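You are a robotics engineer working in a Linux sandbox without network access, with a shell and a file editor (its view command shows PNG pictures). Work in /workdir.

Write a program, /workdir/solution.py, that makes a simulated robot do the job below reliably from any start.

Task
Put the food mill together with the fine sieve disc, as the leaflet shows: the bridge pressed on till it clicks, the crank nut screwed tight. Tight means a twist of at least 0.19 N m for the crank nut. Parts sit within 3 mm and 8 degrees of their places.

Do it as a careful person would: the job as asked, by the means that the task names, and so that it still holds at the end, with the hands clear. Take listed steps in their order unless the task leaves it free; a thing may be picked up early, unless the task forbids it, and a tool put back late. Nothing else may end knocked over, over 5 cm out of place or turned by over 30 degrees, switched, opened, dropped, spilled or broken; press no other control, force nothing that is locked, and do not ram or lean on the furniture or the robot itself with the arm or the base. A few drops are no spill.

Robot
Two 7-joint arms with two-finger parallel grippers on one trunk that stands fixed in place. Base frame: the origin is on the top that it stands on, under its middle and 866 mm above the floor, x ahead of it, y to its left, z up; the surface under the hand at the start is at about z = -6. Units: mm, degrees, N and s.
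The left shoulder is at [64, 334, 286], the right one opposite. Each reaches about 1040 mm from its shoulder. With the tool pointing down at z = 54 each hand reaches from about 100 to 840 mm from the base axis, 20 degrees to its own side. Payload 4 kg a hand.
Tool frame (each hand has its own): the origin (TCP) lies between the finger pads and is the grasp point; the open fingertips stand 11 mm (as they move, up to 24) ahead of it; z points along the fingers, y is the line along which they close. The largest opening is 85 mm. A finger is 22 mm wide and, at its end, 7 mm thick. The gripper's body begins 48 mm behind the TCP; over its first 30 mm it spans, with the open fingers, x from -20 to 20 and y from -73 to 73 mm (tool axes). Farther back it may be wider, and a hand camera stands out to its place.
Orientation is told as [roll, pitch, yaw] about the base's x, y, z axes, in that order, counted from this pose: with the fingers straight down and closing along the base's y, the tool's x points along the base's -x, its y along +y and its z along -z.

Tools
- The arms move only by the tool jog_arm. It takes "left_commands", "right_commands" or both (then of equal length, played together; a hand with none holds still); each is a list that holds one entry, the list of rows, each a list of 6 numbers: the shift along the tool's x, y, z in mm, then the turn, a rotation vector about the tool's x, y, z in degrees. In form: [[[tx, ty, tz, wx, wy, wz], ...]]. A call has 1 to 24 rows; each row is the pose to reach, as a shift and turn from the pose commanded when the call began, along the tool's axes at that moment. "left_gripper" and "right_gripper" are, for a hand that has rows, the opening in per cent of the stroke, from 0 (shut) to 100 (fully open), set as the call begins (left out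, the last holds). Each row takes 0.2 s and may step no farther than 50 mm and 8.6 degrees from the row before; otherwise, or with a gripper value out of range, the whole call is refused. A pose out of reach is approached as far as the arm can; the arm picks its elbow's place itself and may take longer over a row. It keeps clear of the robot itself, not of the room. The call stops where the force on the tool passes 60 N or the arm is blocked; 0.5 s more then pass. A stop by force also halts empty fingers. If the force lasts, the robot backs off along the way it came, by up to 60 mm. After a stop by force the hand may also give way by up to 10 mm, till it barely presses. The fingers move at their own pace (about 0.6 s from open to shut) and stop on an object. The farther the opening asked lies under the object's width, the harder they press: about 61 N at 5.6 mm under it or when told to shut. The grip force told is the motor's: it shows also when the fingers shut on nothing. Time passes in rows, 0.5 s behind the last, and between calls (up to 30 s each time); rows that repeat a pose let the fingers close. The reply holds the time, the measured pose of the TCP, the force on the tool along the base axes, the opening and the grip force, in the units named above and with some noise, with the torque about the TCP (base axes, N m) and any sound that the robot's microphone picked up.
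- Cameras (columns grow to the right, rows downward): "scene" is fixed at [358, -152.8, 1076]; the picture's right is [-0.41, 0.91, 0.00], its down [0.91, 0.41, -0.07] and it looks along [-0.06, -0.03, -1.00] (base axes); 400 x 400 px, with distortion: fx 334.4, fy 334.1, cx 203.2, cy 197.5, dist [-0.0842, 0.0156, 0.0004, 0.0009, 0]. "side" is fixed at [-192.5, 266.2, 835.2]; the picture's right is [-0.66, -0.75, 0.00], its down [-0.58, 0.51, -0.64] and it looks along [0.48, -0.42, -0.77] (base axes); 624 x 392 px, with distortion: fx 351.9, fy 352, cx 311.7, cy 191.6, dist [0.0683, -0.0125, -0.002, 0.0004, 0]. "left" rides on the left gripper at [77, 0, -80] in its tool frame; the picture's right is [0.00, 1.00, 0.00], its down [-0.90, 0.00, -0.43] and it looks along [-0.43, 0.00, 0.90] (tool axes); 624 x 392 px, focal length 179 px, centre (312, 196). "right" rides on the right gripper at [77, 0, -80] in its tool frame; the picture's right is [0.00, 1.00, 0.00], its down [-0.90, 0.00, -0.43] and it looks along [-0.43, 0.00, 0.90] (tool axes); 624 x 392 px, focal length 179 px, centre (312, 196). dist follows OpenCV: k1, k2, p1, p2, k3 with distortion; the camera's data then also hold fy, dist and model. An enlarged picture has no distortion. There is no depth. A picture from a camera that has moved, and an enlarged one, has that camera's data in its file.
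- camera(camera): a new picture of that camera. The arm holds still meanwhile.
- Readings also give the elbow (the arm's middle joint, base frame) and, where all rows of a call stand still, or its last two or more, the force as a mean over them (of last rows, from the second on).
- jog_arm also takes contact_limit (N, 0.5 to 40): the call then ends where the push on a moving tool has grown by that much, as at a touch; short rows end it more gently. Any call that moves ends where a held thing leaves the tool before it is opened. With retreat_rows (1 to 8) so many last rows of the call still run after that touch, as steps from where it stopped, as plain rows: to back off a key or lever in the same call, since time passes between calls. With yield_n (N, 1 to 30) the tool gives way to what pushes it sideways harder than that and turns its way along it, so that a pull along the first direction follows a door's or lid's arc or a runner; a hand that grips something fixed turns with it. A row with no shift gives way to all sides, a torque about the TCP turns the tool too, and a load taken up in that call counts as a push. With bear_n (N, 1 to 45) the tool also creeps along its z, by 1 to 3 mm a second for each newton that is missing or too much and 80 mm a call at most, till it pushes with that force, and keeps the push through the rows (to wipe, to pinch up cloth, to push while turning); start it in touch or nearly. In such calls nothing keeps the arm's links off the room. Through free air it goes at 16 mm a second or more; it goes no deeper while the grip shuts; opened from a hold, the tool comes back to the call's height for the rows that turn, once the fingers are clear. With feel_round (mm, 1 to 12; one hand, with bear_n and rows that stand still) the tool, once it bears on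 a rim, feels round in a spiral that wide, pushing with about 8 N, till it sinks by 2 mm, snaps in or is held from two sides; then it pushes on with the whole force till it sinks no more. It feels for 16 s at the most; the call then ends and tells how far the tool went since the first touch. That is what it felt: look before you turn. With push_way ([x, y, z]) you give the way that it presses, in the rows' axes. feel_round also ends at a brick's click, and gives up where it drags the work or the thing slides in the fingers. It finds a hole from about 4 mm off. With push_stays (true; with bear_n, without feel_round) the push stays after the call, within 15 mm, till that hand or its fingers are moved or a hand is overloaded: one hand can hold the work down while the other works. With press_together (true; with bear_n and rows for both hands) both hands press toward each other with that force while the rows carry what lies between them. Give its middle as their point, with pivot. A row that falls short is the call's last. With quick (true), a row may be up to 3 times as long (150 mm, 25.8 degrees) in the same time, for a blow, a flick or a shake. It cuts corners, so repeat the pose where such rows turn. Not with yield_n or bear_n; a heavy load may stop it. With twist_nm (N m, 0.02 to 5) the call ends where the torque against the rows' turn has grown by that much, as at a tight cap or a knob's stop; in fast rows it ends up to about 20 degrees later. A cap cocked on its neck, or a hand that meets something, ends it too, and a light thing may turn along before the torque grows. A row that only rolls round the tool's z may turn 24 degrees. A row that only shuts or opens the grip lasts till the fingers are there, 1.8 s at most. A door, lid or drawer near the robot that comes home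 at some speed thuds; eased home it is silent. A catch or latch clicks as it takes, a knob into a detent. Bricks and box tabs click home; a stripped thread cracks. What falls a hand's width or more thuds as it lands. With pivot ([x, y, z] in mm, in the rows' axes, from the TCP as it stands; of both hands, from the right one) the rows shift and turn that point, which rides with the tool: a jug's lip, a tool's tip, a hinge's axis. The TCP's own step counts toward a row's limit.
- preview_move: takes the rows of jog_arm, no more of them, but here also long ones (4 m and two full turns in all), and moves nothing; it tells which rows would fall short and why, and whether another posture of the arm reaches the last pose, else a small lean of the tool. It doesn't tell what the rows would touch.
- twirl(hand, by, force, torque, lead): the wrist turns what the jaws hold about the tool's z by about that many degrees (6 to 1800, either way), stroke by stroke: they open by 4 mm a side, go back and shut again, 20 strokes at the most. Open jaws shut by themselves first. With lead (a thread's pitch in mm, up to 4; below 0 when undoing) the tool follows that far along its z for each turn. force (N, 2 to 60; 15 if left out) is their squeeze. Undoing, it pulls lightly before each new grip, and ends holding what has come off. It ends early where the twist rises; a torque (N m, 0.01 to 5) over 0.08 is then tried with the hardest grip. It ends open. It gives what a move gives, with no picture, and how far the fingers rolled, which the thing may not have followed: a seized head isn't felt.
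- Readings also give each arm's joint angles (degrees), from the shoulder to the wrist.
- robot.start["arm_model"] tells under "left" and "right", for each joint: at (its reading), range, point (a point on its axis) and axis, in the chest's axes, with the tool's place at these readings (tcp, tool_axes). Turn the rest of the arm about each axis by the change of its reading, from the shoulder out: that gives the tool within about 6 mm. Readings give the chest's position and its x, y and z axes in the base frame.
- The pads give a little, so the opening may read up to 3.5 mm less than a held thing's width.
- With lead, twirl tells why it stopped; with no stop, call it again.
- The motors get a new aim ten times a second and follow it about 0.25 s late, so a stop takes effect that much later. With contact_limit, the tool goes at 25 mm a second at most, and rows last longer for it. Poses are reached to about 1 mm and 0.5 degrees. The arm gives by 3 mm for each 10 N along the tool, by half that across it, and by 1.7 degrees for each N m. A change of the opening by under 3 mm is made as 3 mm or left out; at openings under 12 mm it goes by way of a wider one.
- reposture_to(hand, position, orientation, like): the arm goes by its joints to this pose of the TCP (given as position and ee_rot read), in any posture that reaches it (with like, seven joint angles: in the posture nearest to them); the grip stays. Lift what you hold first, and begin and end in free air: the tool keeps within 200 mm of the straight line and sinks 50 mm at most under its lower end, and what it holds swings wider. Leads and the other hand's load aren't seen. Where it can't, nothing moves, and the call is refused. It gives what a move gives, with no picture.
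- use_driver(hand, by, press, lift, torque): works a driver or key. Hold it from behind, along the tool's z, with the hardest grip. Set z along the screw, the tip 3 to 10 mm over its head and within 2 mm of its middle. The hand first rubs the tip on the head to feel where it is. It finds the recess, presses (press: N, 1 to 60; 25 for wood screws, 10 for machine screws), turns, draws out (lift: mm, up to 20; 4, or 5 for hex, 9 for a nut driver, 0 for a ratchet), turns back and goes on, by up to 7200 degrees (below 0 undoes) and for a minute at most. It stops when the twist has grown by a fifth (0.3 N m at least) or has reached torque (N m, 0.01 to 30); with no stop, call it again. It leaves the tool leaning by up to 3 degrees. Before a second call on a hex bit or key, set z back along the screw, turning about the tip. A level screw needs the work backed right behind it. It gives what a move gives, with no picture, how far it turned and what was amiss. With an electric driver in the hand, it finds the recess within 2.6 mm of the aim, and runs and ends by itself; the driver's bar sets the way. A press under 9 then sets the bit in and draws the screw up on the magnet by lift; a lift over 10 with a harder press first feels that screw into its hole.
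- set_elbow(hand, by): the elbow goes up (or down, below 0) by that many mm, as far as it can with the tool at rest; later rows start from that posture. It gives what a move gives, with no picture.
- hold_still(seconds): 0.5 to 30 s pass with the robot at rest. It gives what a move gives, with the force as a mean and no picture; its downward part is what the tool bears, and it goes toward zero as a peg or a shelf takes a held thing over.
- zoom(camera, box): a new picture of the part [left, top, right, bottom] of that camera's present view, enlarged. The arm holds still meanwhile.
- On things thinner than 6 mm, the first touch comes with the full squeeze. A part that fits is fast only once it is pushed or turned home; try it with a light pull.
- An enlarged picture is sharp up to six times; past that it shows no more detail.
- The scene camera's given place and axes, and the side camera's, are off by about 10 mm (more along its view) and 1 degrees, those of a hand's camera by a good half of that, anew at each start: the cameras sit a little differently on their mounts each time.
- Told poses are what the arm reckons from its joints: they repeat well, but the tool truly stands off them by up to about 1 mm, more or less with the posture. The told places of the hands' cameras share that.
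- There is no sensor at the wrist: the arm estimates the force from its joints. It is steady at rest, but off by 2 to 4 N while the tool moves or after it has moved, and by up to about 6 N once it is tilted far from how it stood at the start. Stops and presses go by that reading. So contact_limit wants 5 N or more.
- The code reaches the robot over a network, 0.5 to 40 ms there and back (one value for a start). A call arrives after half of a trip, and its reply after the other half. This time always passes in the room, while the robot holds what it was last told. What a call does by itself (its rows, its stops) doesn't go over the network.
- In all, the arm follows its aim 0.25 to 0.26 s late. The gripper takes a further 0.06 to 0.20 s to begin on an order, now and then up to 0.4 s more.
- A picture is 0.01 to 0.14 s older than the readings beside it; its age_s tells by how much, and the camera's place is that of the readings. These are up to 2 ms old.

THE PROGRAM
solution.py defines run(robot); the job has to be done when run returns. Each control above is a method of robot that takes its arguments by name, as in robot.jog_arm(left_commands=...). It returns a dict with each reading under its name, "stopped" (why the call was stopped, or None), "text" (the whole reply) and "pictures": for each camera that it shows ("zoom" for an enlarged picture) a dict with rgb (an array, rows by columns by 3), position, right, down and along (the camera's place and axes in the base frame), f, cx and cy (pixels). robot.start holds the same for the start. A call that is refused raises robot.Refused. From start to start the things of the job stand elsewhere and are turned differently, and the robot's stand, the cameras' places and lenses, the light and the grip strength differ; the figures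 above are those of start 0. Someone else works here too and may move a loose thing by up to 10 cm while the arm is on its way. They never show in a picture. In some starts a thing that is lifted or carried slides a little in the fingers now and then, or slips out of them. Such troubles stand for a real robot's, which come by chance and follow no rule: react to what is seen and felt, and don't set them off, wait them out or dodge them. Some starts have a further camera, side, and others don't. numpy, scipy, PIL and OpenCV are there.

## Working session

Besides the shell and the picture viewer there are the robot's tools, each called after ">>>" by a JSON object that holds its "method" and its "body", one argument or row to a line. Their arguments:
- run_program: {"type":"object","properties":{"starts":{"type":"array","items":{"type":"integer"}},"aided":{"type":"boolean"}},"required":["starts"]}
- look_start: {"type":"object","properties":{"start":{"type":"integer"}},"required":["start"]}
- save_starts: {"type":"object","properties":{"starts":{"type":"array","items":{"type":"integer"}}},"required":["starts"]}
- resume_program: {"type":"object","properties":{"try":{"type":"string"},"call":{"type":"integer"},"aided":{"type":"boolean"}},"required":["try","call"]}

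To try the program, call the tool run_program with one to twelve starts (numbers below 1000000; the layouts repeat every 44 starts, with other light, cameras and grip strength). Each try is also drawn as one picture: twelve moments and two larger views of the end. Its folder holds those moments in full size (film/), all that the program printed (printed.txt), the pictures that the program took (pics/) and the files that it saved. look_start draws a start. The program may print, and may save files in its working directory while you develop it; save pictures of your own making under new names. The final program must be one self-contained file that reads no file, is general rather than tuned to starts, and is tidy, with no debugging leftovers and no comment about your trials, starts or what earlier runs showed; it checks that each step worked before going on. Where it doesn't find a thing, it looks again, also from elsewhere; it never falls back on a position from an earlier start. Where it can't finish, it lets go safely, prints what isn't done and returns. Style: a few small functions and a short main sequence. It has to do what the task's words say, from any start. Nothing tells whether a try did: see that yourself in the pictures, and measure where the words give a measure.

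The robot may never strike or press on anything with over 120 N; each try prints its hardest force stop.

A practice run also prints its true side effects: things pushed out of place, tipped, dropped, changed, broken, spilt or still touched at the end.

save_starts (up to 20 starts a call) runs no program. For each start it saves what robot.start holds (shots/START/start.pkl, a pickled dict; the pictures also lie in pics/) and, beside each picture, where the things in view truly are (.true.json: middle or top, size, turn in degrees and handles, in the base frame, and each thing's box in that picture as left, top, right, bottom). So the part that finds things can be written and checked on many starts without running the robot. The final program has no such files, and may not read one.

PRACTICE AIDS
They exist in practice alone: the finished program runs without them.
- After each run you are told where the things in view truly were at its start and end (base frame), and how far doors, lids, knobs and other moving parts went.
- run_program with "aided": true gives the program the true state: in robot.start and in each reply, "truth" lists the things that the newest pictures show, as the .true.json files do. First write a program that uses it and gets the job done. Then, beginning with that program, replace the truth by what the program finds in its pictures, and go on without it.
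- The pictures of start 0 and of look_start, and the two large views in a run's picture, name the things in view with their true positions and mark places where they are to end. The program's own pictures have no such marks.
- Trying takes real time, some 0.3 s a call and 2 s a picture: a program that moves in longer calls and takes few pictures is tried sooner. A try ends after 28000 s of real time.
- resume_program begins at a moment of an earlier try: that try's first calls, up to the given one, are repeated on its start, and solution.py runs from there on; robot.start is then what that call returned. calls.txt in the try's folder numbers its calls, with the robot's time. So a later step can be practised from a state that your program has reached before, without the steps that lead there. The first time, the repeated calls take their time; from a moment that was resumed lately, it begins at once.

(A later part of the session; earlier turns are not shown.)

```bash
cd /workdir/dev && cat c_vision.py
```

```text
# ---------------------------------------------------------------- seeing

def find_edges(rgb):
    """Edge points to a fraction of a pixel, and the direction across each."""
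    picture = cv2.GaussianBlur(rgb.astype(np.float32), (0, 0), 1.1)
    light = cv2.GaussianBlur(picture.mean(2), (0, 0), 8)[..., None] + 25
    gx, gy = (cv2.Sobel(picture, -1, k, 1 - k) / light for k in (1, 0))
    xx, yy, xy = (gx * gx).sum(2), (gy * gy).sum(2), 2 * (gx * gy).sum(2)
    across, strength = np.arctan2(xy, xx - yy) / 2, 1000 * np.sqrt((xx + yy + np.hypot(xy, xx - yy)) / 2)
    dx, dy, faint = np.cos(across), np.sin(across), np.clip(4 * np.percentile(strength, 10), 80, 130)
    v, u = np.nonzero(cv2.Canny(np.int16(strength * dx), np.int16(strength * dy), faint, 1.8 * faint, L2gradient=True))
    dx, dy = dx[v, u], dy[v, u]
    before, on, after = (map_coordinates(strength, [v + k * dy, u + k * dx], order=1) for k in (-1, 0, 1))
    peak = np.clip((before - after) / (2 * (before - 2 * on + after) - 1e-6), -0.7, 0.7)
    return np.c_[u + peak * dx, v + peak * dy], across[v, u]


class View:
    """A hand camera's picture, with its edges and the hand's pose."""

    def __init__(self, arm, picture):
        self.arm, self.gap, self.rgb = arm, arm.gap, picture['rgb']
        self.focal, self.middle = picture['f'], np.array([picture['cx'], picture['cy']]) - 0.5
        self.tool = told_camera(picture) @ inv(arm.told_mount)
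        self.screens = [(shape, self.tool @ T) for shape, T in [(hand_shape(arm.gap), pose()), *arm.load]]
        self.last = np.array(self.rgb.shape[1::-1]) - 1
        self.edges, self.across = find_edges(self.rgb)
        u, v = np.round(self.edges).astype(int).clip(0, self.last).T
        blank = np.ones((8, *self.rgb.shape[:2]), np.uint8)
        blank[:, v, u] = np.cos(2 * self.across - np.arange(8)[:, None] * np.pi / 4) < 0.8
        self.apart = np.array([cv2.distanceTransform(b, cv2.DIST_L2, 3).clip(0, 60) for b in blank], np.float16)
        self.apart[:, [0, -1]] = self.apart[:, :, [0, -1]] = 20

    @property
    def camera(self):
        return self.tool @ self.arm.mount

    def pixels(self, M, points):
        seen = apply(M, points)
        return seen[..., :2] / np.maximum(seen[..., 2:], 1) * self.focal + self.middle

    def ground(self, u, v, height):
        """The point at that height which a pixel shows."""
        ray = self.camera[:3, :3] @ np.r_[(u, v) - self.middle, self.focal]
        return self.camera[:3, 3] + ray * (height - self.camera[2, 3]) / ray[2]

    def outline(self, shape, T, others=()):
        """The shape's edge samples that show in this picture, their pixels and the direction across each."""
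        M = inv(self.camera) @ T
        shown = shape.visible(inv(M)[:3, 3])
        for other, place in (*others, *self.screens):
            if other is not shape:
                shown = shown[~other.hides(apply(inv(place) @ T, shape.points[shown]), (inv(place) @ self.camera)[:3, 3])]
        points = shape.points[shown]
        spots = self.pixels(M, points)
        du, dv = (self.pixels(M, points + 0.1 * shape.ways[shown]) - spots).T
        inside = self.frames(apply(T, points))
        return points[inside], spots[inside], np.arctan2(du, -dv)[inside]

    def nearness(self, poses, points, across, soft=3.0):
        """For each pose, how close the samples come to edges that run their way (0 to 1)."""
        u, v = np.moveaxis((self.pixels(inv(self.camera) @ poses, points) + 0.5).astype(int), -1, 0)
        apart = self.apart[np.round(across * 8 / np.pi).astype(int) % 8, v.clip(0, self.last[1]), u.clip(0, self.last[0])]
        return (1 / (1 + apart.astype(np.float32) / soft)).sum(-1) / max(len(points), 1)

    def misses(self, spots, across, within):
        """How far across each sample its edge lies, in pixels; infinite where there is none within reach."""
        def key(where, way):
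            return np.c_[where, 1.6 * within * np.cos(2 * way), 1.6 * within * np.sin(2 * way)]
        far, i = cKDTree(key(self.edges, self.across)).query(key(spots, across), distance_upper_bound=within)
        du, dv = (self.edges[i % len(self.edges)] - spots).T
        return np.where(np.isfinite(far), du * np.cos(across) + dv * np.sin(across), np.inf)

    def frames(self, points):
        spots = self.pixels(inv(self.camera), points)
        return ((spots > 2) & (spots < self.last - 2)).all(-1)

    def sample(self, image, points):
        u, v = np.moveaxis(self.pixels(inv(self.camera), points).round().clip(0, self.last).astype(int), -1, 0)
        return image[v, u]


def told_camera(picture):
    axes = np.array([picture['right'], picture['down'], picture['along']]).T
    return pose(picture['position'], Rotation.from_matrix(axes).as_matrix())


def thin(outline, count):
    points, _, across = outline
    keep = np.linspace(0, len(points), min(count, len(points)), endpoint=False).astype(int)
    return points[keep], across[keep]


def best_nudge(rate, spread):
    """The nudge within the spread that rates highest."""
    found = differential_evolution(lambda six: -rate(nudge(six.T)), [(-s, s) for s in spread], maxiter=90, popsize=30,
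                                   strategy='randtobest1bin', tol=0.003, recombination=0.95, seed=0, polish=False,
                                   vectorized=True, updating='deferred')
    return nudge(found.x)


def snap(sights, place, leeway, reaches=(6, 4, 3, 3, 2, 2)):
    """Least squares on the edges. sights: (view, shape, others); place(x, view): the pose; leeway: how free x is."""
    x = np.zeros(len(leeway))
    for within in reaches:
        normal, pull = np.diag(1 / np.square(leeway)), -x / np.square(leeway)
        for view, shape, others in sights:
            points, spots, across = view.outline(shape, place(x, view), others)
            miss = view.misses(spots, across, within)
            weight = min(1, 150 / max(len(miss), 1)) / (1 + (3 * miss / within) ** 2) ** 2
            moved = np.array([inv(view.camera) @ place(x + dx, view) for dx in 1e-3 * np.eye(len(x))])
            slope = ((view.pixels(moved, points) - spots) * np.c_[np.cos(across), np.sin(across)]).sum(-1) / 1e-3
            normal, pull = normal + (slope * weight) @ slope.T, pull + slope @ (weight * miss.clip(-99, 99))
        x = x + np.linalg.solve(normal, pull)
    return x


def match(views, shape, T, others=()):
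    """The share of the shape's outline that lies on edges in the pictures, each of which may be a little off."""
    shares = []
    for view in views:
        seen = pose(snap([(view, shape, others)], lambda x, _: pose(x) @ T, [0.3] * 3, (4, 3))) @ T
        slack = max(1.5, 0.45 * view.focal / norm((T - view.camera)[:3, 3]))
        hits = abs(view.misses(*view.outline(shape, seen, others)[1:], slack + 1)) < slack
        shares.append(hits.sum() / max(len(hits), 40))
    return np.mean(shares)


def redness(view):
    r, g, b = np.moveaxis(view.rgb.astype(np.float32), -1, 0)
    return np.clip(4 * (r - 2 * g + np.minimum(b, g)) / (r + 15) - 1, 0, 1)


def blackness(view, places):
    """How much darker than all round it a spot of the nut's size is at each place."""
    light = np.log(cv2.GaussianBlur(2.0 * view.rgb.max(2) - view.rgb.min(2), (0, 0), 1) + 20)
    inner, outer = (view.sample(light, places[..., None, :] + ring(r, 0, count=20)[1:]) for r in (7, 21))
    return np.percentile(outer, [5, 20], axis=-1).mean(0) - np.percentile(inner, 60, axis=-1)


def count_holes(view, T, radius):
    """The number of dark dots on a disc, away from its hub."""
    x, y = np.mgrid[-1:1:256j, -1:1:256j]
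    grey = view.sample(view.rgb.mean(2), apply(T, radius * np.dstack([x, y, 0 * x]) + 3 * Z))
    dark, band = cv2.GaussianBlur(grey, (0, 0), 7) - cv2.GaussianBlur(grey, (0, 0), 1.2), abs(np.hypot(x, y) - 0.6) < 0.32
    areas = cv2.connectedComponentsWithStats(np.uint8(band & (dark > np.percentile(dark[band], 82))))[2][1:, -1]
    return (areas > 5).sum()


def fit(views, shape, T, spread, others=()):
    """The pose near T at which the shape fits the pictures best, and its match."""
    middle = pose(shape.middle)
    samples = [(view, *thin(view.outline(shape, T, others), 110)) for view in views]
    T = T @ middle @ best_nudge(lambda N: sum(view.nearness(T @ middle @ N @ inv(middle), *sample)
                                              for view, *sample in samples), spread) @ inv(middle)
    T = T @ nudge(snap([(view, shape, others) for view in views], lambda x, _: T @ nudge(x), np.array(spread) / 3))
    return T, match(views, shape, T, others)


def scan(view, shape, rests, floor, cell=64):
    """Slides the shape, lying each way, over the picture; gives the best pose in each cell, the likeliest first."""
    step = 2 if shape.radius < 25 else 4
    near = 1 / (1 + (view.apart[:, ::step, ::step].astype(np.float32) / (1 + shape.radius / 20)) ** 2)
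    layers = [layer - 0.7 * cv2.blur(layer, (15, 15)) for layer in near] + [redness(view)[::step, ::step]]
    windows, found = sliding_window_view(np.pad(layers, [[0], [cell], [cell]]), (cell // step,) * 2, axis=(1, 2)), []
    for rest in rests:
        shown = shape.visible(inv(rest)[:3] @ (0, 0, 400, 1))
        shown, height = shown[::len(shown) // 60], floor + rest[2] @ (*shape.middle, 1)
        points, ways = np.r_[shape.points[shown], shape.reds], np.r_[shape.ways[shown], shape.reds]
        for u, v in product(range(0, view.last[0], cell), range(0, view.last[1] - 8, cell)):
            spot = view.ground(u + cell / 2, v + cell / 2, height)
            poses = pose((*spot[:2], floor)) @ YAWS @ rest
            spots, ahead = (view.pixels(inv(view.camera) @ poses, points + k * ways) for k in (0, 0.1))
            du, dv = np.moveaxis(ahead - spots, -1, 0)
            layer = np.round(np.arctan2(du, -dv) * 8 / np.pi).astype(int) % 8
            layer[:, len(shown):] = 8
            corner = np.round((spots - cell / 2) / step + cell).astype(int).clip(0, np.array(windows.shape[2:0:-1]) - 1)
            score = windows[layer, corner[..., 1], corner[..., 0]].mean(1)
            yaw, row, column = np.unravel_index(score.argmax(), score.shape)
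            found.append((score.max(), pose(view.ground(u + step * column, v + step * row, height) - spot) @ poses[yaw]))
    return [T for _, T in sorted(found, key=lambda item: -item[0])]


def black_spots(view, height):
    """The places in the picture that may be the nut."""
    grid = view.ground(*view.last / 2, height) + np.dstack(np.mgrid[-300:300:2.5, -300:300:2.5, :1])
    dark = blackness(view, grid)
    peaks = (dark == cv2.dilate(dark, np.ones((15, 15)))) & (dark > 0.3)
    return zip(grid[peaks], dark[peaks])
```

```bash
cd /workdir/dev && cat d_arm.py
```

```text
# ---------------------------------------------------------------- the arms

JOINT_LIMITS = np.array([175, 126, 175, 145, 175, 117, 175])
UPPER_ARM, FOREARM, WRIST_TO_TCP = 420.8, 314.4, 309.5
COLUMNS = np.array([[0, 0], [60, 330], [60, -330]])
CLEAR_HEIGHT, LOOK_HEIGHT, PARK_HEIGHT, FREE_AHEAD, OPEN = 210, 310, 370, 370, 85
STANCES = np.vstack([turn(Z, way) @ turn(Y, lean) @ YAWS @ DOWN
                     for lean in (0, 15, 30) for way in range(0, 360, 45 if lean else 360)])


def zyz(R):
    return np.degrees([np.arctan2(R[..., 1, 2], R[..., 0, 2]), np.arccos(np.clip(R[..., 2, 2], -1, 1)),
                       np.arctan2(R[..., 2, 1], -R[..., 2, 0])])


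def lean_of(tools):
    return angle(tools[..., :3, 2], -Z)


class Arm:
    def __init__(self, robot, side):
        self.robot, self.side, self.outward = robot, side, 1 if side == 'left' else -1
        self.shoulder = np.array([60, 330 * self.outward, 286.0])
        self.signs = np.array([-1, 1, 1, 1, 1, 1, 1] if side == 'left' else [1, 1, -1, 1, -1, 1, -1])
        self.berth = pose((320, 580 * self.outward, PARK_HEIGHT)) @ turn(Z, 180) @ DOWN
        self.other, self.load, self.clicks, self.stays = None, [], 0, False
        self.note(robot.start)
        self.lens = robot.start['pictures'][side]
        self.mount = self.told_mount = inv(self.tool) @ told_camera(self.lens)

    def note(self, reply):
        position, angles, self.gap, self.force, self.joints = (
            np.array(reply[f'{self.side}_{name}'])[()]
            for name in ('position', 'ee_rot', 'grip_width', 'contact_force', 'joint angles'))
        self.tool = pose(position, Rotation.from_euler('xyz', angles, degrees=True).as_matrix()) @ DOWN
        self.clicks += len(re.findall('heard.*(?:snap|click)', reply['text']))
        self.reply = reply
        if self.load and self.gap < 6:
            self.load = []
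            raise Trouble('it slipped out of the fingers')
        return reply['stopped']

    def jog(self, rows, gap=None, **how):
        how[self.side + '_commands'] = [np.array(rows, float).tolist()]
        if gap is not None:
            how[self.side + '_gripper'] = float(np.clip(100 * gap / OPEN, 0, 100))
        return self.note(self.robot.jog_arm(**how))

    def grip(self, gap):
        if abs(gap - self.gap) > 1:
            self.jog(np.zeros((3, 6)), gap)

    def shut_on(self, width):
        self.grip(width + 3)
        self.grip(0)
        if abs(self.gap - width) > 3:
            raise Trouble('the fingers missed it')

    def move(self, T, step=30, **how):
        """Goes straight to a pose; tells why it stopped, if it did."""
        six = as_six(inv(self.tool) @ T)
        count = min(23, int(max(norm(six[:3]) / step, norm(six[3:]) / 8)) + 1)
        return self.jog([six * min(k / count, 1) for k in range(1, count + 2)], **how)

    def is_at(self, T, within=4):
        return norm(as_six(inv(self.tool) @ T)) < within

    def posture(self, tools):
        """For each tool pose, joint angles with the elbow up, and how awkward they are (infinite: out of reach)."""
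        wrist = (tools[:, :3, 3] - WRIST_TO_TCP * tools[:, :3, 2] - self.shoulder)[:, None]
        reach, aside = norm(wrist, axis=-1, keepdims=True), unit(np.cross(Z, wrist))
        along = np.clip((UPPER_ARM ** 2 - FOREARM ** 2 + reach ** 2) / (2 * reach), 0, UPPER_ARM - 1)
        swivel = np.radians(np.arange(-45, 46, 5))[:, None]
        elbow = along * unit(wrist) + np.sqrt(UPPER_ARM ** 2 - along ** 2) * (
            np.cos(swivel) * np.cross(unit(wrist), aside) + np.sin(swivel) * aside)
        hinge = unit(np.cross(elbow, wrist))
        upper, fore = (np.stack([np.cross(hinge, z), hinge, z], -1) for z in (unit(elbow), unit(wrist - elbow)))
        hand = np.swapaxes(fore, -1, -2) @ (tools @ turn(Z, 180))[:, None, :3, :3]
        joints = np.stack([*zyz(upper), angle(elbow, wrist - elbow), *zyz(hand)], -1) * self.signs
        spare = JOINT_LIMITS - abs(joints)
        cost = (swivel[:, 0] / 0.6) ** 2 + 6 * ((1 - spare / [40, 20, 40, 8, 40, 20, 40]).clip(0) ** 2).sum(-1)
        cost += 6 * (1 - joints[..., 5] / 20).clip(0) ** 2
        cost[(spare < [10, 5, 10, 3, 10, 4, 12]).any(-1) | (joints[..., 3] < 25) | (reach[..., 0] < 200)] = np.inf
        hand = apply(tools, np.array([[0, 0, -100], [55, 0, -130], [40, 0, -300]]))
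        cost[(norm(hand[:, :, None, :2] - COLUMNS, axis=-1) < 105).any((1, 2))] = np.inf
        across = (-self.outward * tools[:, 1, 3] / 200).clip(0) ** 3
        far = (hand[..., 0].max(1) - FREE_AHEAD - 100).clip(0) / 40
        return joints[np.arange(len(tools)), cost.argmin(1)], cost.min(1) + across + far ** 2

    def reposture(self, T):
        angles = Rotation.from_matrix((T @ DOWN)[:3, :3]).as_euler('xyz', degrees=True)
        self.note(self.robot.reposture_to(hand=self.side, position=T[:3, 3].tolist(), orientation=angles.tolist(),
                                          like=self.posture(T[None])[0][0].tolist()))

    def polar(self, T):
        """A tool pose as bearing, distance and height from the shoulder, the lean, and the roll from outward."""
        x, y, z = T[:3, 3] - self.shoulder
        bearing, lean = np.degrees(np.arctan2(y, x)), swing(-Z, T[:3, 2])
        return np.r_[bearing, np.hypot(x, y), z, as_six(lean)[3:], heading(turn(Z, -bearing) @ inv(lean) @ T)]

    def route(self, T):
        """Steps that swing round the shoulder to a pose, so that the wrist need not roll through its stop."""
        here, there = self.polar(self.tool), self.polar(T)
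        change = there - here
        count = int(max(norm(change[:3] * (max(here[1], there[1]) / 57, 1, 1)) / 40,
                        (norm(change[3:6]) + abs(change[0] + change[6])) / 8)) + 1
        steps = np.array([pose(self.shoulder + turn(Z, bearing)[:3, :3] @ (distance, 0, height))
                          @ nudge(np.r_[0, 0, 0, lean]) @ turn(Z, bearing + roll + 180) @ DOWN
                          for bearing, distance, height, *lean, roll in np.linspace(here, there, count + 1)[1:]])
        steps[:, 0, 3] = steps[:, 0, 3].clip(max=max(self.tool[0, 3], T[0, 3], FREE_AHEAD))
        return steps

    def sweep(self, T):
        for _ in range(5):
            steps = self.route(T)
            if self.jog([as_six(inv(self.tool) @ step) for step in steps[:21]]) or len(steps) <= 21:
                return

    def rise(self, height=CLEAR_HEIGHT):
        if self.tool[2, 3] < height - 5:
            self.move(raised(self.tool, height), step=20)

    def travel(self, T):
        """Rises clear of the things, crosses over and comes down to a pose; the other arm makes way first."""
        if T is not self.berth and not self.other.stays:
            self.other.park()
        self.rise()
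        above = raised(T, CLEAR_HEIGHT)
        if np.isinf(self.posture(self.route(above))[1][2:]).any():
            self.sweep(self.berth)
        self.sweep(above)
        if not self.is_at(above) or abs(self.joints[0]) > 130:
            self.sweep(self.berth)
            self.reposture(self.berth)
            self.sweep(above)
        if self.move(T) or not self.is_at(T):
            raise Trouble(f'the {self.side} hand did not get to its place')

    def park(self):
        if not self.is_at(self.berth):
            self.travel(self.berth)

    def photo(self, points, margin=10):
        """An enlarged picture that takes in the points, with a margin in mm."""
        seen, size = apply(inv(self.tool @ self.mount), points), np.array(self.lens['rgb'].shape[1::-1])
        low, high = ((seen[:, :2] + m) / seen[:, 2:].clip(1) * self.lens['f'] + size / 2 for m in (-margin, margin))
        low, high = low.min(0).clip(0, size), high.max(0).clip(0, size)
        half = size / 2 * max(*(high - low) / size, 1 / 6)
        middle = np.clip((low + high) / 2, half, size - half)
        frame = [int(round(k)) for k in (*middle - half, *middle + half)]
        return View(self, self.robot.zoom(camera=self.side, box=frame)['pictures']['zoom'])

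    def stances(self, point):
        """Poses from which the camera looks down on the point, and how awkward each is."""
        point = np.minimum(point, (FREE_AHEAD + 70, np.inf, np.inf))
        tools = raised(pose(point) @ STANCES @ pose((point[2] - LOOK_HEIGHT) * Z), LOOK_HEIGHT)
        joints, cost = self.posture(tools)
        beyond = ((tools @ self.mount)[:, 0, 3] - point[0] - 60).clip(0)
        return tools, cost + (lean_of(tools) / 15) ** 2 + abs(joints - self.joints)[:, 6] / 150 + beyond / 20

    def look(self, points, count=1):
        """Pictures of the points from above, each from another side."""
        (tools, cost), views = self.stances((points.min(0) + points.max(0)) / 2), []
        if np.isinf(cost.min()):
            raise Trouble('no posture gives that view')
        eyes = (tools @ self.mount)[:, :3, 3]
        for _ in range(count):
            self.travel(tools[cost.argmin()])
            if not self.load:
                self.grip(OPEN)
            views.append(self.photo(points, 15))
            cost += 12 * (1 - norm(eyes - eyes[cost.argmin()], axis=1) / 230).clip(0)
        return views
```

```bash
cd /workdir/dev && cat e_scene.py
```

```text
# ---------------------------------------------------------------- finding the parts

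Part = namedtuple('Part', 'title round tilt seat entry grips')
Grip = namedtuple('Grip', 'point width depth yaws')  # depth: how far the fingertips reach past the point
PARTS = {  # tilt: how far it may lie off upright; seat: its height over the rim; entry: how far it slides to the seat
    'pan': Part('pan', False, 0, 0, 0, []),
    'disc': Part('fine sieve disc', True, 68, -72, 20, [Grip((0, 0, 10), 22, 5, YAWS)]),
    'paddle': Part('paddle', False, 135, -56, 16, [Grip((0, 0, 44), 15, 12, YAWS)]),
    'bridge': Part('bridge', False, 45, 0, 30, [Grip((0, 0, 3), 26, 8, YAWS[::12])]),
    'crank': Part('crank', False, 180, 9.5, 20, [Grip((0, 0, 6), 24, 5, YAWS[::12]), Grip((64, 0, 31), 22, 10, YAWS)]),
    'nut': Part('crank nut', True, 180, 26.8, 4, [Grip((0, 0, 8), 27, 5.5, YAWS)])}
BOARD = 12


def tilts(most, is_round, step=22.5):
    """Directions spread evenly from straight up to that tilt."""
    return [(turn(Z, way) @ turn(Y, tilt))[:3, 2] for tilt in np.arange(0, most + 1, step) for way in np.linspace(
        0, 360, 1 if is_round else max(1, round(360 / step * np.sin(np.radians(tilt)))), endpoint=False)]


class Scene:
    """The two arms, the mill's size, where its parts were last seen and which of them are fitted."""

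    def __init__(self, robot):
        self.robot = robot
        self.arms = self.left, self.right = Arm(robot, 'left'), Arm(robot, 'right')
        self.left.other, self.right.other = self.right, self.left
        self.at, self.fitted, self.survey, self.focus = {}, [], [], np.array([350.0, 0, 0])
        self.scale, self.table, self.views, self.blocked, self.past_snug = 0.96, 0, [], [], 0
        self.shapes = mill_shapes(self.scale)

    def mill(self, without=None):
        return [(self.shapes[name], self.at[name]) for name in self.fitted if name != without]

    def record(self, name, T):
        """Notes a part's pose; what is fitted goes with the pan."""
        if name == 'pan':
            self.at.update({other: T @ inv(self.at['pan']) @ self.at[other] for other in self.fitted})
        self.at[name] = T

    def look(self, points, count=1):
        arm = min(self.arms, key=lambda a: a.stances(points.mean(0))[1].min() + 20 * len(a.load) + 2 * a.is_at(a.berth))
        return arm.look(points, count)

    def look_over(self, *places):
        return [self.look(ring(170, 0) + (x, y, 0))[0] for x, y, *_ in places]

    def look_everywhere(self, shift=0):
        self.survey = self.look_over(*[(x + shift, y + shift) for y in (440, 220, 0, -220, -440) for x in (180, 380)])
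        return self.survey

    def rating(self, name, views, T):
        """The match of a part at a pose, or 0 if it lacks the part's holes or colour."""
        shape = self.shapes[name]
        if name == 'disc':
            likely = max(count_holes(view, T, shape.radius) for view in views) > 130
        elif name == 'nut':
            likely = max(blackness(view, T[:3] @ (*shape.middle, 1)) for view in views) > 0.25
        else:
            likely = name == 'paddle' or max(view.sample(redness(view), apply(T, shape.reds)).mean() for view in views) > 0.4
        return likely * match(views, shape, T, self.mill(name))

    def sightings(self, name, views, tilt):
        """The likeliest few poses of a part in pictures of the table."""
        part, shape, found = PARTS[name], self.shapes[name], []
        rests = shape.rests(tilts(min(tilt, part.tilt), part.round))
        for view in views:
            if name == 'nut':
                found += [(0.6 + min(dark, 0.7) / 3, pose(spot - shape.middle)) for spot, dark in black_spots(view, self.table + 13)]
                continue
            for T in scan(view, shape, rests, self.table + (25 if name == 'pan' else BOARD))[:4]:
                T = fit([view], shape, T, leeway(name, 8, 15, 12), self.mill(name))[0]
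                found.append((self.rating(name, [view], T) * view.frames(apply(T, shape.points)).mean() ** 0.5, T))
        best = []
        for score, T in sorted(found, key=lambda item: norm(item[1][:2, 3] - self.focus[:2]) / 4000 - item[0]):
            if score > 0.5 and 0 < T[0, 3] < 600 and all(norm(T[:2, 3] - other[:2, 3]) > 25 for other in best):
                best.append(T)
        return best[:8 if name == 'nut' else 4]

    def guesses(self, name):
        """Where a part may be: where it was, near the last trouble, in the survey, then in a new one from elsewhere."""
        if name in self.at:
            yield self.at[name]
            yield from self.sightings(name, self.look_over(self.focus), 180)
        else:
            yield from self.sightings(name, self.survey or self.look_everywhere(), 45)
        yield from self.sightings(name, self.look_everywhere(-25), 180)

    def measure(self, name, guess):
        """Looks at a guessed pose from two sides and notes the true one; tells whether the part is there."""
        shape = self.shapes[name]
        views, middle = self.look(apply(guess, shape.corners), 2), pose(shape.middle)
        starts = [guess @ middle @ swing(Z, up) @ inv(middle) for up in tilts(180 * (name == 'nut'), False, 45)]
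        T, _ = max((fit(views, shape, T, leeway(name, 10, 14, 22), self.mill(name)) for T in starts), key=lambda f: f[1])
        T, _ = fit(views, shape, T, leeway(name, 3, 4, 6), self.mill(name))
        if self.rating(name, views, T) < 0.55:
            return False
        self.record(name, T)
        self.views = views
        return True

    def find(self, name):
        if not any(self.measure(name, guess) for guess in self.guesses(name)):
            raise Trouble(f'the {PARTS[name].title} is nowhere to be seen')

    def still_there(self, arm, name):
        """Refines a part's pose by one picture from where the hand is; tells whether it has stayed about there."""
        shape = self.shapes[name]
        view = arm.photo(apply(self.at[name], shape.corners[shape.corners[:, 1] > -85]), 8)
        T, score = fit([view], shape, self.at[name], [5, 5, 0.3, 0.1, 0.1, 4], self.mill(name))
        if score > 0.5:
            self.record(name, T)
        return score > 0.5

    def calibrate(self, arm, fingers, guess):
        """Fits the camera's mount, the pan's pose and the mill's size at once; tells whether it is the pan."""
        pan = self.shapes['pan']
        views = arm.look(apply(guess, pan.corners), 3)
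        T, _ = fit(views, pan, guess, leeway('pan', 12, 20, 6))

        def place(x, view):
            thing = pose() if view in fingers else inv(view.tool) @ T @ nudge(x[6:12]) @ enlarged(1 + x[12] / 100)
            return view.tool @ nudge(x[:6]) @ thing
        x = snap([(view, hand_shape(view.gap), ()) for view in fingers] + [(view, pan, ()) for view in views], place,
                 [5, 5, 5, 1, 1, 1, 5, 5, 5, 0.03, 0.03, 2, 3], (12, 12, 8, 8, 6, 6, 4, 4, 3, 3, 2, 2))
        if np.mean([match([view], pan, place(x, view)) for view in views]) < 0.6:
            return False
        arm.mount, self.scale = inv(nudge(x[:6])) @ arm.mount, self.scale * (1 + x[12] / 100)
        self.shapes, self.at['pan'], self.fitted = mill_shapes(self.scale), T @ nudge(x[6:12]), ['pan']
        self.table = self.at['pan'][2, 3] - 100.3 * self.scale
        return True


def leeway(name, aside, up, degrees):
    tip = 0.05 if name == 'pan' else degrees
    return [aside, aside, up, tip, tip, degrees]


def sight_fingers(arm):
    """Takes the arm out of the way and corrects its camera's mount by pictures of its own fingers."""
    drawn_in = arm.shoulder + 300 * unit((arm.tool[:3, 3] - arm.shoulder) * (1, 1, 0))
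    arm.move(raised(pose(drawn_in, arm.tool[:3, :3]), PARK_HEIGHT))
    arm.reposture(arm.berth)
    views = []
    for gap in (10, 50, OPEN):
        arm.grip(gap)
        views.append(arm.photo(apply(arm.tool, hand_shape(arm.gap).points), 14))
    samples = [(view, *thin(view.outline(hand_shape(view.gap), view.tool), 150)) for view in views]
    arm.mount = inv(best_nudge(lambda N: sum(view.nearness(view.tool @ N, *sample) for view, *sample in samples),
                               [16, 16, 16, 2, 2, 2])) @ arm.mount
    return views


def get_bearings(scene):
    fingers = [sight_fingers(arm) for arm in scene.arms]
    for guess in scene.guesses('pan'):
        if scene.calibrate(scene.right, fingers[1], guess) and scene.calibrate(scene.left, fingers[0], scene.at['pan']):
            return
    raise Trouble('the pan is nowhere to be seen')
```

```bash
cd /workdir/dev && cat f_task.py g_main.py
```

```text
# ---------------------------------------------------------------- handling the parts

Plan = namedtuple('Plan', 'arm grip width goal to_seat')


def upright(place, degrees):
    return pose(place) @ turn(Z, degrees)


def at_knob(scene, degrees):
    """The left hand's pose round the knob of a crank with that heading; it comes from the side, camera down."""
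    knob = upright(scene.at['pan'][:3, 3], degrees) @ pose(np.multiply((66, 0, 38), scene.scale))
    return knob @ turn(Y, 65) @ DOWN @ turn(Z, 180) @ pose(-12 * Z)


def crank_heading(scene):
    """Where the crank should point for the left hand to hold it: as nearly to the left as that arm finds easy."""
    return min(range(45, 91, 5), key=lambda degrees: effort(scene.left, at_knob(scene, degrees)[None], 90, 90)[0] - degrees / 30)


def seats(scene, name):
    """The poses in which a part sits right, going by the parts that are fitted."""
    pan, s = scene.at['pan'], scene.scale
    axis = scene.at['paddle'] @ pose(76 * s * Z) if 'bridge' in scene.fitted else pan
    place = (*axis[:2, 3], pan[2, 3] + PARTS[name].seat * s)
    if name == 'paddle':
        return upright(place, crank_heading(scene) - 90)[None]
    if name == 'crank':
        return upright(place, heading(scene.at['paddle']) + 90)[None]
    return upright(place, heading(pan)) @ YAWS[::12 if name == 'bridge' else 3]


def is_seated(scene, name, T, within=2.5):
    errors = np.array([as_six(inv(seat) @ T) for seat in seats(scene, name)])
    square = name not in ('bridge', 'crank') or abs(errors[:, 5]).min() < 10
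    return square and norm(errors[0, :3]) < within and angle(T[:3, 2], Z) < 8


def free_spot(scene, name):
    """A plain patch of the table near a part, to set it down on."""
    shape, here = scene.shapes[name], scene.focus
    view, = scene.look_over(here)
    spots = np.mgrid[-120:121:8, -120:121:8, :1].reshape(3, -1).T + (*here[:2], scene.table + BOARD / 2)
    room = view.sample(view.apart.min(0), spots).clip(max=shape.radius + 15) * view.frames(spots)
    crowded = norm((spots - scene.at['pan'][:3, 3])[:, :2], axis=1) < 160 + shape.radius
    return spots[(room - 0.1 * norm((spots - here)[:, :2], axis=1) - 100 * crowded).argmax()]


def grips(scene, name):
    """The tool's poses in a part's frame that grip it from above, the widths there and how much each is disliked."""
    s, found = scene.scale, []
    for grip, pitch, less in product(PARTS[name].grips, range(0, 360, 15), (0, 2, 4, 6)):
        reach = pose((grip.depth - less - fingertip(grip.width * s)) * Z)
        holds = pose(np.multiply(grip.point, s)) @ grip.yaws @ turn(Y, pitch) @ DOWN @ reach
        found += [(hold, grip.width * s, less / 2 + grip.point[0] / 8) for hold in holds[lean_of(scene.at[name] @ holds) < 58]]
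    return found


def has_room(tool, gap, floor, things):
    """Whether the hand stays off the things, the top under it and whatever lies low round about."""
    hand = hand_shape(round(gap))
    corners = apply(tool, hand.corners)
    return (corners[:, 2] - floor > np.where(hand.corners[:, 2] > -85, 0.5, 40)).all() and all(
        hand.distance(apply(inv(tool) @ T, np.r_[shape.points[::3], shape.corners[::3]])).min() > 1
        and shape.distance(apply(inv(T), corners)).min() > 1 for shape, T in things)


def clutter(views, tools, widths):
    """How unlike in colour the patches are that the open fingers come down on."""
    patches = np.array([apply(tool, box(11, (-half - 14, -half - 4, half + 4, half + 14), [20]))
                        for tool, half in zip(tools, widths / 2)])
    colours = [view.sample(cv2.blur(view.rgb, (5, 5)), patches) + 10.0 for view in views]
    return np.mean([unit(colour).std(1).sum(-1) for colour in colours], axis=0)


def effort(arm, tools, ease, most):
    """How awkward each pose and the way down to it are; infinite if the tool leans by more than the most."""
    return (arm.posture(tools)[1] + arm.posture(raised(tools @ pose(-70 * Z), CLEAR_HEIGHT))[1] / 2
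            + np.where(lean_of(tools) < most, (lean_of(tools) / ease) ** 2, np.inf))


def plan(scene, name, goals, to_seat):
    """The easiest arm and grip that take a part to one of the goals, if there is any."""
    T, shape, found = scene.at[name], scene.shapes[name], grips(scene, name)
    floor = min(apply(T, shape.corners)[:, 2].min(), scene.table + BOARD)
    if not found:
        return None
    holds, widths, dislike = map(np.array, zip(*found))
    takes, puts = T @ holds, (goals[:, None] @ holds).reshape(-1, 4, 4)
    dislike = dislike + 15 * clutter(scene.views, takes, widths) * (name == 'nut')
    dislike = dislike + sum(8 * (takes[:, :3, 1] @ way) ** 8 for way in scene.blocked)
    cost = np.array([dislike + effort(arm, takes, 30, 58)
                     + effort(arm, puts, *((12, 33) if to_seat else (30, 58))).reshape(len(goals), -1) for arm in scene.arms])
    can_take = lru_cache(None)(lambda k: all(has_room(takes[k], widths[k] + more, floor, [(shape, T), *scene.mill()])
                                             for more in (4, 14)))
    for a, g, k in zip(*np.unravel_index(cost.argsort(None)[:np.isfinite(cost).sum()], cost.shape)):
        if can_take(k) and has_room(goals[g] @ holds[k], widths[k] + 8, scene.table + BOARD / 2, scene.mill()):
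            return Plan(scene.arms[a], holds[k], widths[k], goals[g], to_seat)


def choose(scene, name):
    """A plan to the part's seat; failing that, one that sets it down as nearly upright as can be."""
    best = plan(scene, name, seats(scene, name), True)
    if best:
        return best
    spot = pose(free_spot(scene, name))
    for tilt in np.arange(0, max(angle(scene.at[name][:3, 2], Z) - 30, 1), 45):
        rests = scene.shapes[name].rests([turn(X, way * tilt)[:3, 2] for way in (1, -1)])
        best = best or plan(scene, name, np.vstack([spot @ YAWS[::3] @ rest for rest in rests]), False)
    if not best:
        raise Trouble('no hand can take it as it lies')
    return best


def check_load(arm):
    """Sees how the held part sits in the fingers now."""
    (shape, held), = arm.load
    view = arm.photo(apply(arm.tool @ held, shape.corners), 8)
    fits = [fit([view], shape, view.tool @ held, [k] * 6) for k in (4, 12)]
    T, score = fits[int(fits[1][1] > fits[0][1] + 0.08)]
    if score < 0.4:
        raise Trouble('it does not sit right in the fingers')
    arm.load = [(shape, inv(view.tool) @ T)]


def pick(scene, name, plan):
    arm = plan.arm
    arm.clicks = arm.other.clicks = 0
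    arm.grip(plan.width + 14)
    arm.travel(scene.at[name] @ plan.grip @ pose(-70 * Z))
    if not scene.still_there(arm, name):
        raise Trouble('it has been moved')
    target = scene.at[name] @ plan.grip
    arm.move(target, step=5, contact_limit=8)
    if not arm.is_at(target, 2.5):
        scene.blocked.append(target[:3, 1])
        raise Trouble('something is in the way of the fingers')
    arm.shut_on(plan.width)
    arm.load = [(scene.shapes[name], inv(plan.grip))]
    arm.move(pose(30 * Z) @ arm.tool, step=5)
    check_load(arm)


def let_go(arm):
    arm.load, arm.stays = [], False
    arm.grip(min(arm.gap + 9, OPEN))
    if arm.tool[2, 3] < CLEAR_HEIGHT:
        arm.move(arm.tool @ pose(-60 * Z), step=10)


def carrying(arm, goal, height):
    """The tool's pose that holds the load at a height over its goal."""
    return pose(height * Z) @ goal @ inv(arm.load[0][1])


def set_down(scene, name, arm, goal):
    arm.travel(carrying(arm, goal, 40))
    arm.move(carrying(arm, goal, -15), step=3, contact_limit=6)
    scene.at[name] = arm.tool @ arm.load[0][1]
    let_go(arm)


def lower(arm, goal, entry):
    """Lowers the load into its seat, feeling for the way in if it lands on an edge; tells how high it stays."""
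    for height in sorted({entry + 3, min(entry + 3, 14)}, reverse=True):
        for _ in range(3):
            if arm.is_at(carrying(arm, goal, height), 0.6) or arm.move(carrying(arm, goal, height), 3, contact_limit=6):
                break
    arm.move(carrying(arm, goal, -3), step=1.5, contact_limit=6)
    for _ in range(3):
        high = (arm.tool - carrying(arm, goal, 0))[2, 3]
        if high < 2.5:
            break
        arm.jog(np.zeros((4, 6)), bear_n=8, feel_round=3, push_way=(-arm.tool[2, :3]).tolist())
    return high


def hover(scene, arm, hold):
    """Goes high over a pose that is given in the pan's frame, and follows the pan if it has been moved."""
    arm.travel(raised(scene.at['pan'] @ hold, CLEAR_HEIGHT))
    if not scene.still_there(arm, 'pan'):
        scene.focus = scene.at['pan'][:3, 3]
        scene.find('pan')
        arm.travel(raised(scene.at['pan'] @ hold, CLEAR_HEIGHT))


def insert(scene, name, plan):
    arm, seat, entry = plan.arm, inv(scene.at['pan']) @ plan.goal, PARTS[name].entry * scene.scale
    hover(scene, arm, carrying(arm, seat, 0))
    for _ in range(4):
        check_load(arm)
        arm.move(carrying(arm, scene.at['pan'] @ seat, entry + 12), step=10, contact_limit=10)
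        check_load(arm)
        scene.still_there(arm, 'pan')
        scene.at[name] = scene.at['pan'] @ seat
        if abs(lower(arm, scene.at[name], entry)) < 2.5:
            return let_go(arm)
        arm.move(carrying(arm, scene.at['pan'] @ seat, entry + 12), step=5)
    raise Trouble('it does not go into its seat')


def review(scene, name):
    """Looks at the mill from two sides and checks that the part is where it should be."""
    views = scene.look(apply(scene.at['pan'], lathe((95, 0), (50, -72))), 2)
    for part in ['pan'] + ['paddle'] * (name == 'bridge') + ['crank'] * (name == 'nut') + [name]:
        others = scene.mill(part) + [(scene.shapes[name], scene.at[name])]
        T, score = fit(views, scene.shapes[part], scene.at[part], leeway(part, 4, 1.5, 1 if part == 'disc' else 8), others)
        if score < 0.5:
            raise Trouble(f'the {PARTS[part].title} is not where it should be')
        scene.record(part, T)


def clear_hands(scene):
    """Sets down what a hand still holds, opens the fingers and lifts the hands off the work."""
    for arm in sorted(scene.arms, key=lambda a: -len(a.load)):
        if arm.load:
            name, = (name for name, shape in scene.shapes.items() if shape is arm.load[0][0])
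            spot = upright(free_spot(scene, name), heading(arm.tool @ arm.load[0][1]))
            goals = spot @ YAWS @ scene.shapes[name].rests([Z])[0]
            set_down(scene, name, arm, goals[arm.posture(carrying(arm, goals, 0))[1].argmin()])
        elif arm.tool[2, 3] < LOOK_HEIGHT - 10:
            scene.focus = arm.tool[:3, 3]
            let_go(arm)
        arm.rise()


# ---------------------------------------------------------------- the steps of the job

SNUG, TIGHT = 0.08, 0.35  # N m; tight has a margin for rubbing over the 0.19 that is asked
THREAD_PITCH = 1.0
STROKE = 135  # the wrist rolls this far to either side


def put_on(scene, name):
    for _ in range(3):
        scene.find(name)
        scene.focus = scene.at[name][:3, 3]
        if is_seated(scene, name, scene.at[name]):
            break
        plan = choose(scene, name)
        pick(scene, name, plan)
        if plan.to_seat:
            insert(scene, name, plan)
            break
        set_down(scene, name, plan.arm, plan.goal)
    else:
        raise Trouble('it cannot be turned the right way up')
    review(scene, name)
    scene.fitted.append(name)
    scene.blocked = []


def press_bridge(scene):
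    """Presses on both red pads, harder each time, till the bridge clicks."""
    if any(arm.clicks for arm in scene.arms):
        return
    holds = YAWS[6::12] @ pose((fingertip(OPEN) + 3) * Z) @ DOWN
    arm, hold = min(product(scene.arms, holds),
                    key=lambda way: way[0].posture(scene.at['pan'] @ way[1][None])[1][0] + way[0].is_at(way[0].berth))
    arm.grip(OPEN)
    hover(scene, arm, hold)
    arm.move(scene.at['pan'] @ pose(20 * Z) @ hold, step=5, contact_limit=8)
    if not arm.move(scene.at['pan'] @ hold, step=2, contact_limit=6):
        raise Trouble('the fingers did not meet the bridge')
    for force in (15, 25, 35, 45):
        arm.jog(np.zeros((10, 6)), bear_n=force, yield_n=2)
        if arm.clicks:
            break
    else:
        arm.jog([(0, 0, 5, 0, 0, 0)] * 5)
    let_go(arm)
    if not arm.clicks:
        raise Trouble('the bridge did not click')


def cage_knob(scene):
    """Sets the left fingers loosely round the crank's knob, from the side; gives the force that they read idle."""
    arm, width, hold = scene.left, 22 * scene.scale, at_knob(scene, heading(scene.at['crank']))
    arm.grip(width + 20)
    arm.travel(hold @ pose(-50 * Z))
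    if arm.move(hold, step=5, contact_limit=10):
        raise Trouble('something is in the way of the fingers')
    arm.shut_on(width)
    arm.grip(arm.gap + 3.5)
    arm.stays = True
    return np.array(scene.robot.hold_still(seconds=1)['left_mean force'])


def twist_on_knob(scene, idle):
    """The twist on the nut in N m, from the force with which the knob leans on the left fingers."""
    lever = 0.064 * scene.scale * scene.at['crank'][:3, 0]
    return np.cross(scene.right.reply['left_contact_force'] - idle, lever)[2]


def over_nut(scene, wrist):
    """The right hand's pose round the nut, its fingertips clear of the crank, with the wrist at that roll."""
    place = np.r_[scene.at['nut'][:2, 3], scene.at['pan'][2, 3] + 21 * scene.scale + 4.5 + fingertip(26)]
    x, y, _ = place - scene.right.shoulder
    return upright(place, np.degrees(np.arctan2(y, x)) + wrist + 180) @ DOWN


def grip_nut(scene, wrist):
    arm, width = scene.right, 27 * scene.scale
    arm.grip(width + 12)
    if norm((arm.tool - over_nut(scene, wrist))[:3, 3]) > 10:
        arm.travel(pose(50 * Z) @ over_nut(scene, wrist))
        if not scene.still_there(arm, 'nut'):
            raise Trouble('the nut is not where it was')
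    else:
        arm.sweep(over_nut(scene, wrist))
    if not arm.is_at(over_nut(scene, wrist), 1) and arm.move(over_nut(scene, wrist), step=4, contact_limit=8):
        raise Trouble('something is in the way of the fingers')
    arm.shut_on(width)


def roll(arm, degrees):
    """Rolls the hand clockwise, following the thread."""
    angles = np.linspace(0, degrees, int(abs(degrees) / 8) + 2)[1:]
    arm.jog([(0, 0, THREAD_PITCH * a / 360, 0, 0, a) for a in angles])


def stroke(scene, idle):
    """Turns the nut with a fresh grip, in small steps once it is snug; tells after how many degrees it was tight."""
    arm, turned = scene.right, 0
    wrist = arm.polar(arm.tool)[6]
    wrist = wrist if scene.past_snug and abs(wrist) < STROKE - 30 else STROKE
    grip_nut(scene, wrist)
    while turned < wrist + STROKE:
        step = 6 if scene.past_snug else 30
        roll(arm, step)
        turned, twist = turned + step, twist_on_knob(scene, idle)
        if twist > SNUG:
            scene.past_snug += step
        elif turned > 60:
            scene.past_snug = max(scene.past_snug - step, 0)
        if twist > TIGHT:
            roll(arm, -8)
            return turned
    return np.inf


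def point_crank(scene, degrees, within):
    """Turns the crank to a heading by the nut, which takes it along."""
    for _ in range(4):
        miss = heading(turn(Z, -degrees) @ scene.at['crank'])
        if abs(miss) < within:
            return
        grip_nut(scene, miss / 2)
        roll(scene.right, miss)
        let_go(scene.right)
        for name in ('paddle', 'crank'):
            scene.at[name] = scene.at[name] @ turn(Z, -miss)
        review(scene, 'nut')
    raise Trouble('the crank does not follow')


def tighten_nut(scene):
    """Holds the crank and turns the nut well past snug, till two fresh grips in a row find it tight at once."""
    review(scene, 'nut')
    point_crank(scene, crank_heading(scene), 12)
    idle, strokes = cage_knob(scene), [np.inf]
    while sum(strokes[-2:]) > 42 or scene.past_snug < 180:
        if len(strokes) > 30:
            raise Trouble('the nut does not get tight')
        strokes.append(stroke(scene, idle))
    let_go(scene.right)
    let_go(scene.left)
    scene.left.park()
    scene.at['nut'] = pose((*scene.at['nut'][:2, 3], scene.at['pan'][2, 3] + 21 * scene.scale))
    scene.at['crank'] = upright(scene.at['crank'][:3, 3], heading(scene.at['crank']))
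    review(scene, 'nut')


STEPS = [('find the pan', get_bearings),
         ('put in the fine sieve disc', partial(put_on, name='disc')),
         ('put in the paddle', partial(put_on, name='paddle')),
         ('put on the bridge', partial(put_on, name='bridge')),
         ('press the bridge till it clicks', press_bridge),
         ('put on the crank', partial(put_on, name='crank')),
         ('put on the crank nut', partial(put_on, name='nut')),
         ('screw the crank nut tight', tighten_nut),
         ('turn the crank away from the handle', lambda scene: point_crank(scene, heading(scene.at['pan']) + 90, 5))]


def attempt(scene, title, step, tries=12):
    """Tries a step till it works, freeing the hands after each trouble; tells whether it did."""
    for _ in range(tries):
        try:
            step(scene)
            return True
        except (Trouble, scene.robot.Refused) as trouble:
            print(f'{title}: {trouble}')
            with suppress(Trouble, scene.robot.Refused):
                clear_hands(scene)
    return False


def run(robot):
    scene, to_do = Scene(robot), list(STEPS)
    while to_do and attempt(scene, *to_do[0]):
        del to_do[0]
    attempt(scene, 'take the hands away', lambda scene: [arm.park() for arm in scene.arms])
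    print('Not done: ' + '; '.join(title for title, _ in to_do) if to_do else 'The food mill is put together.')
```

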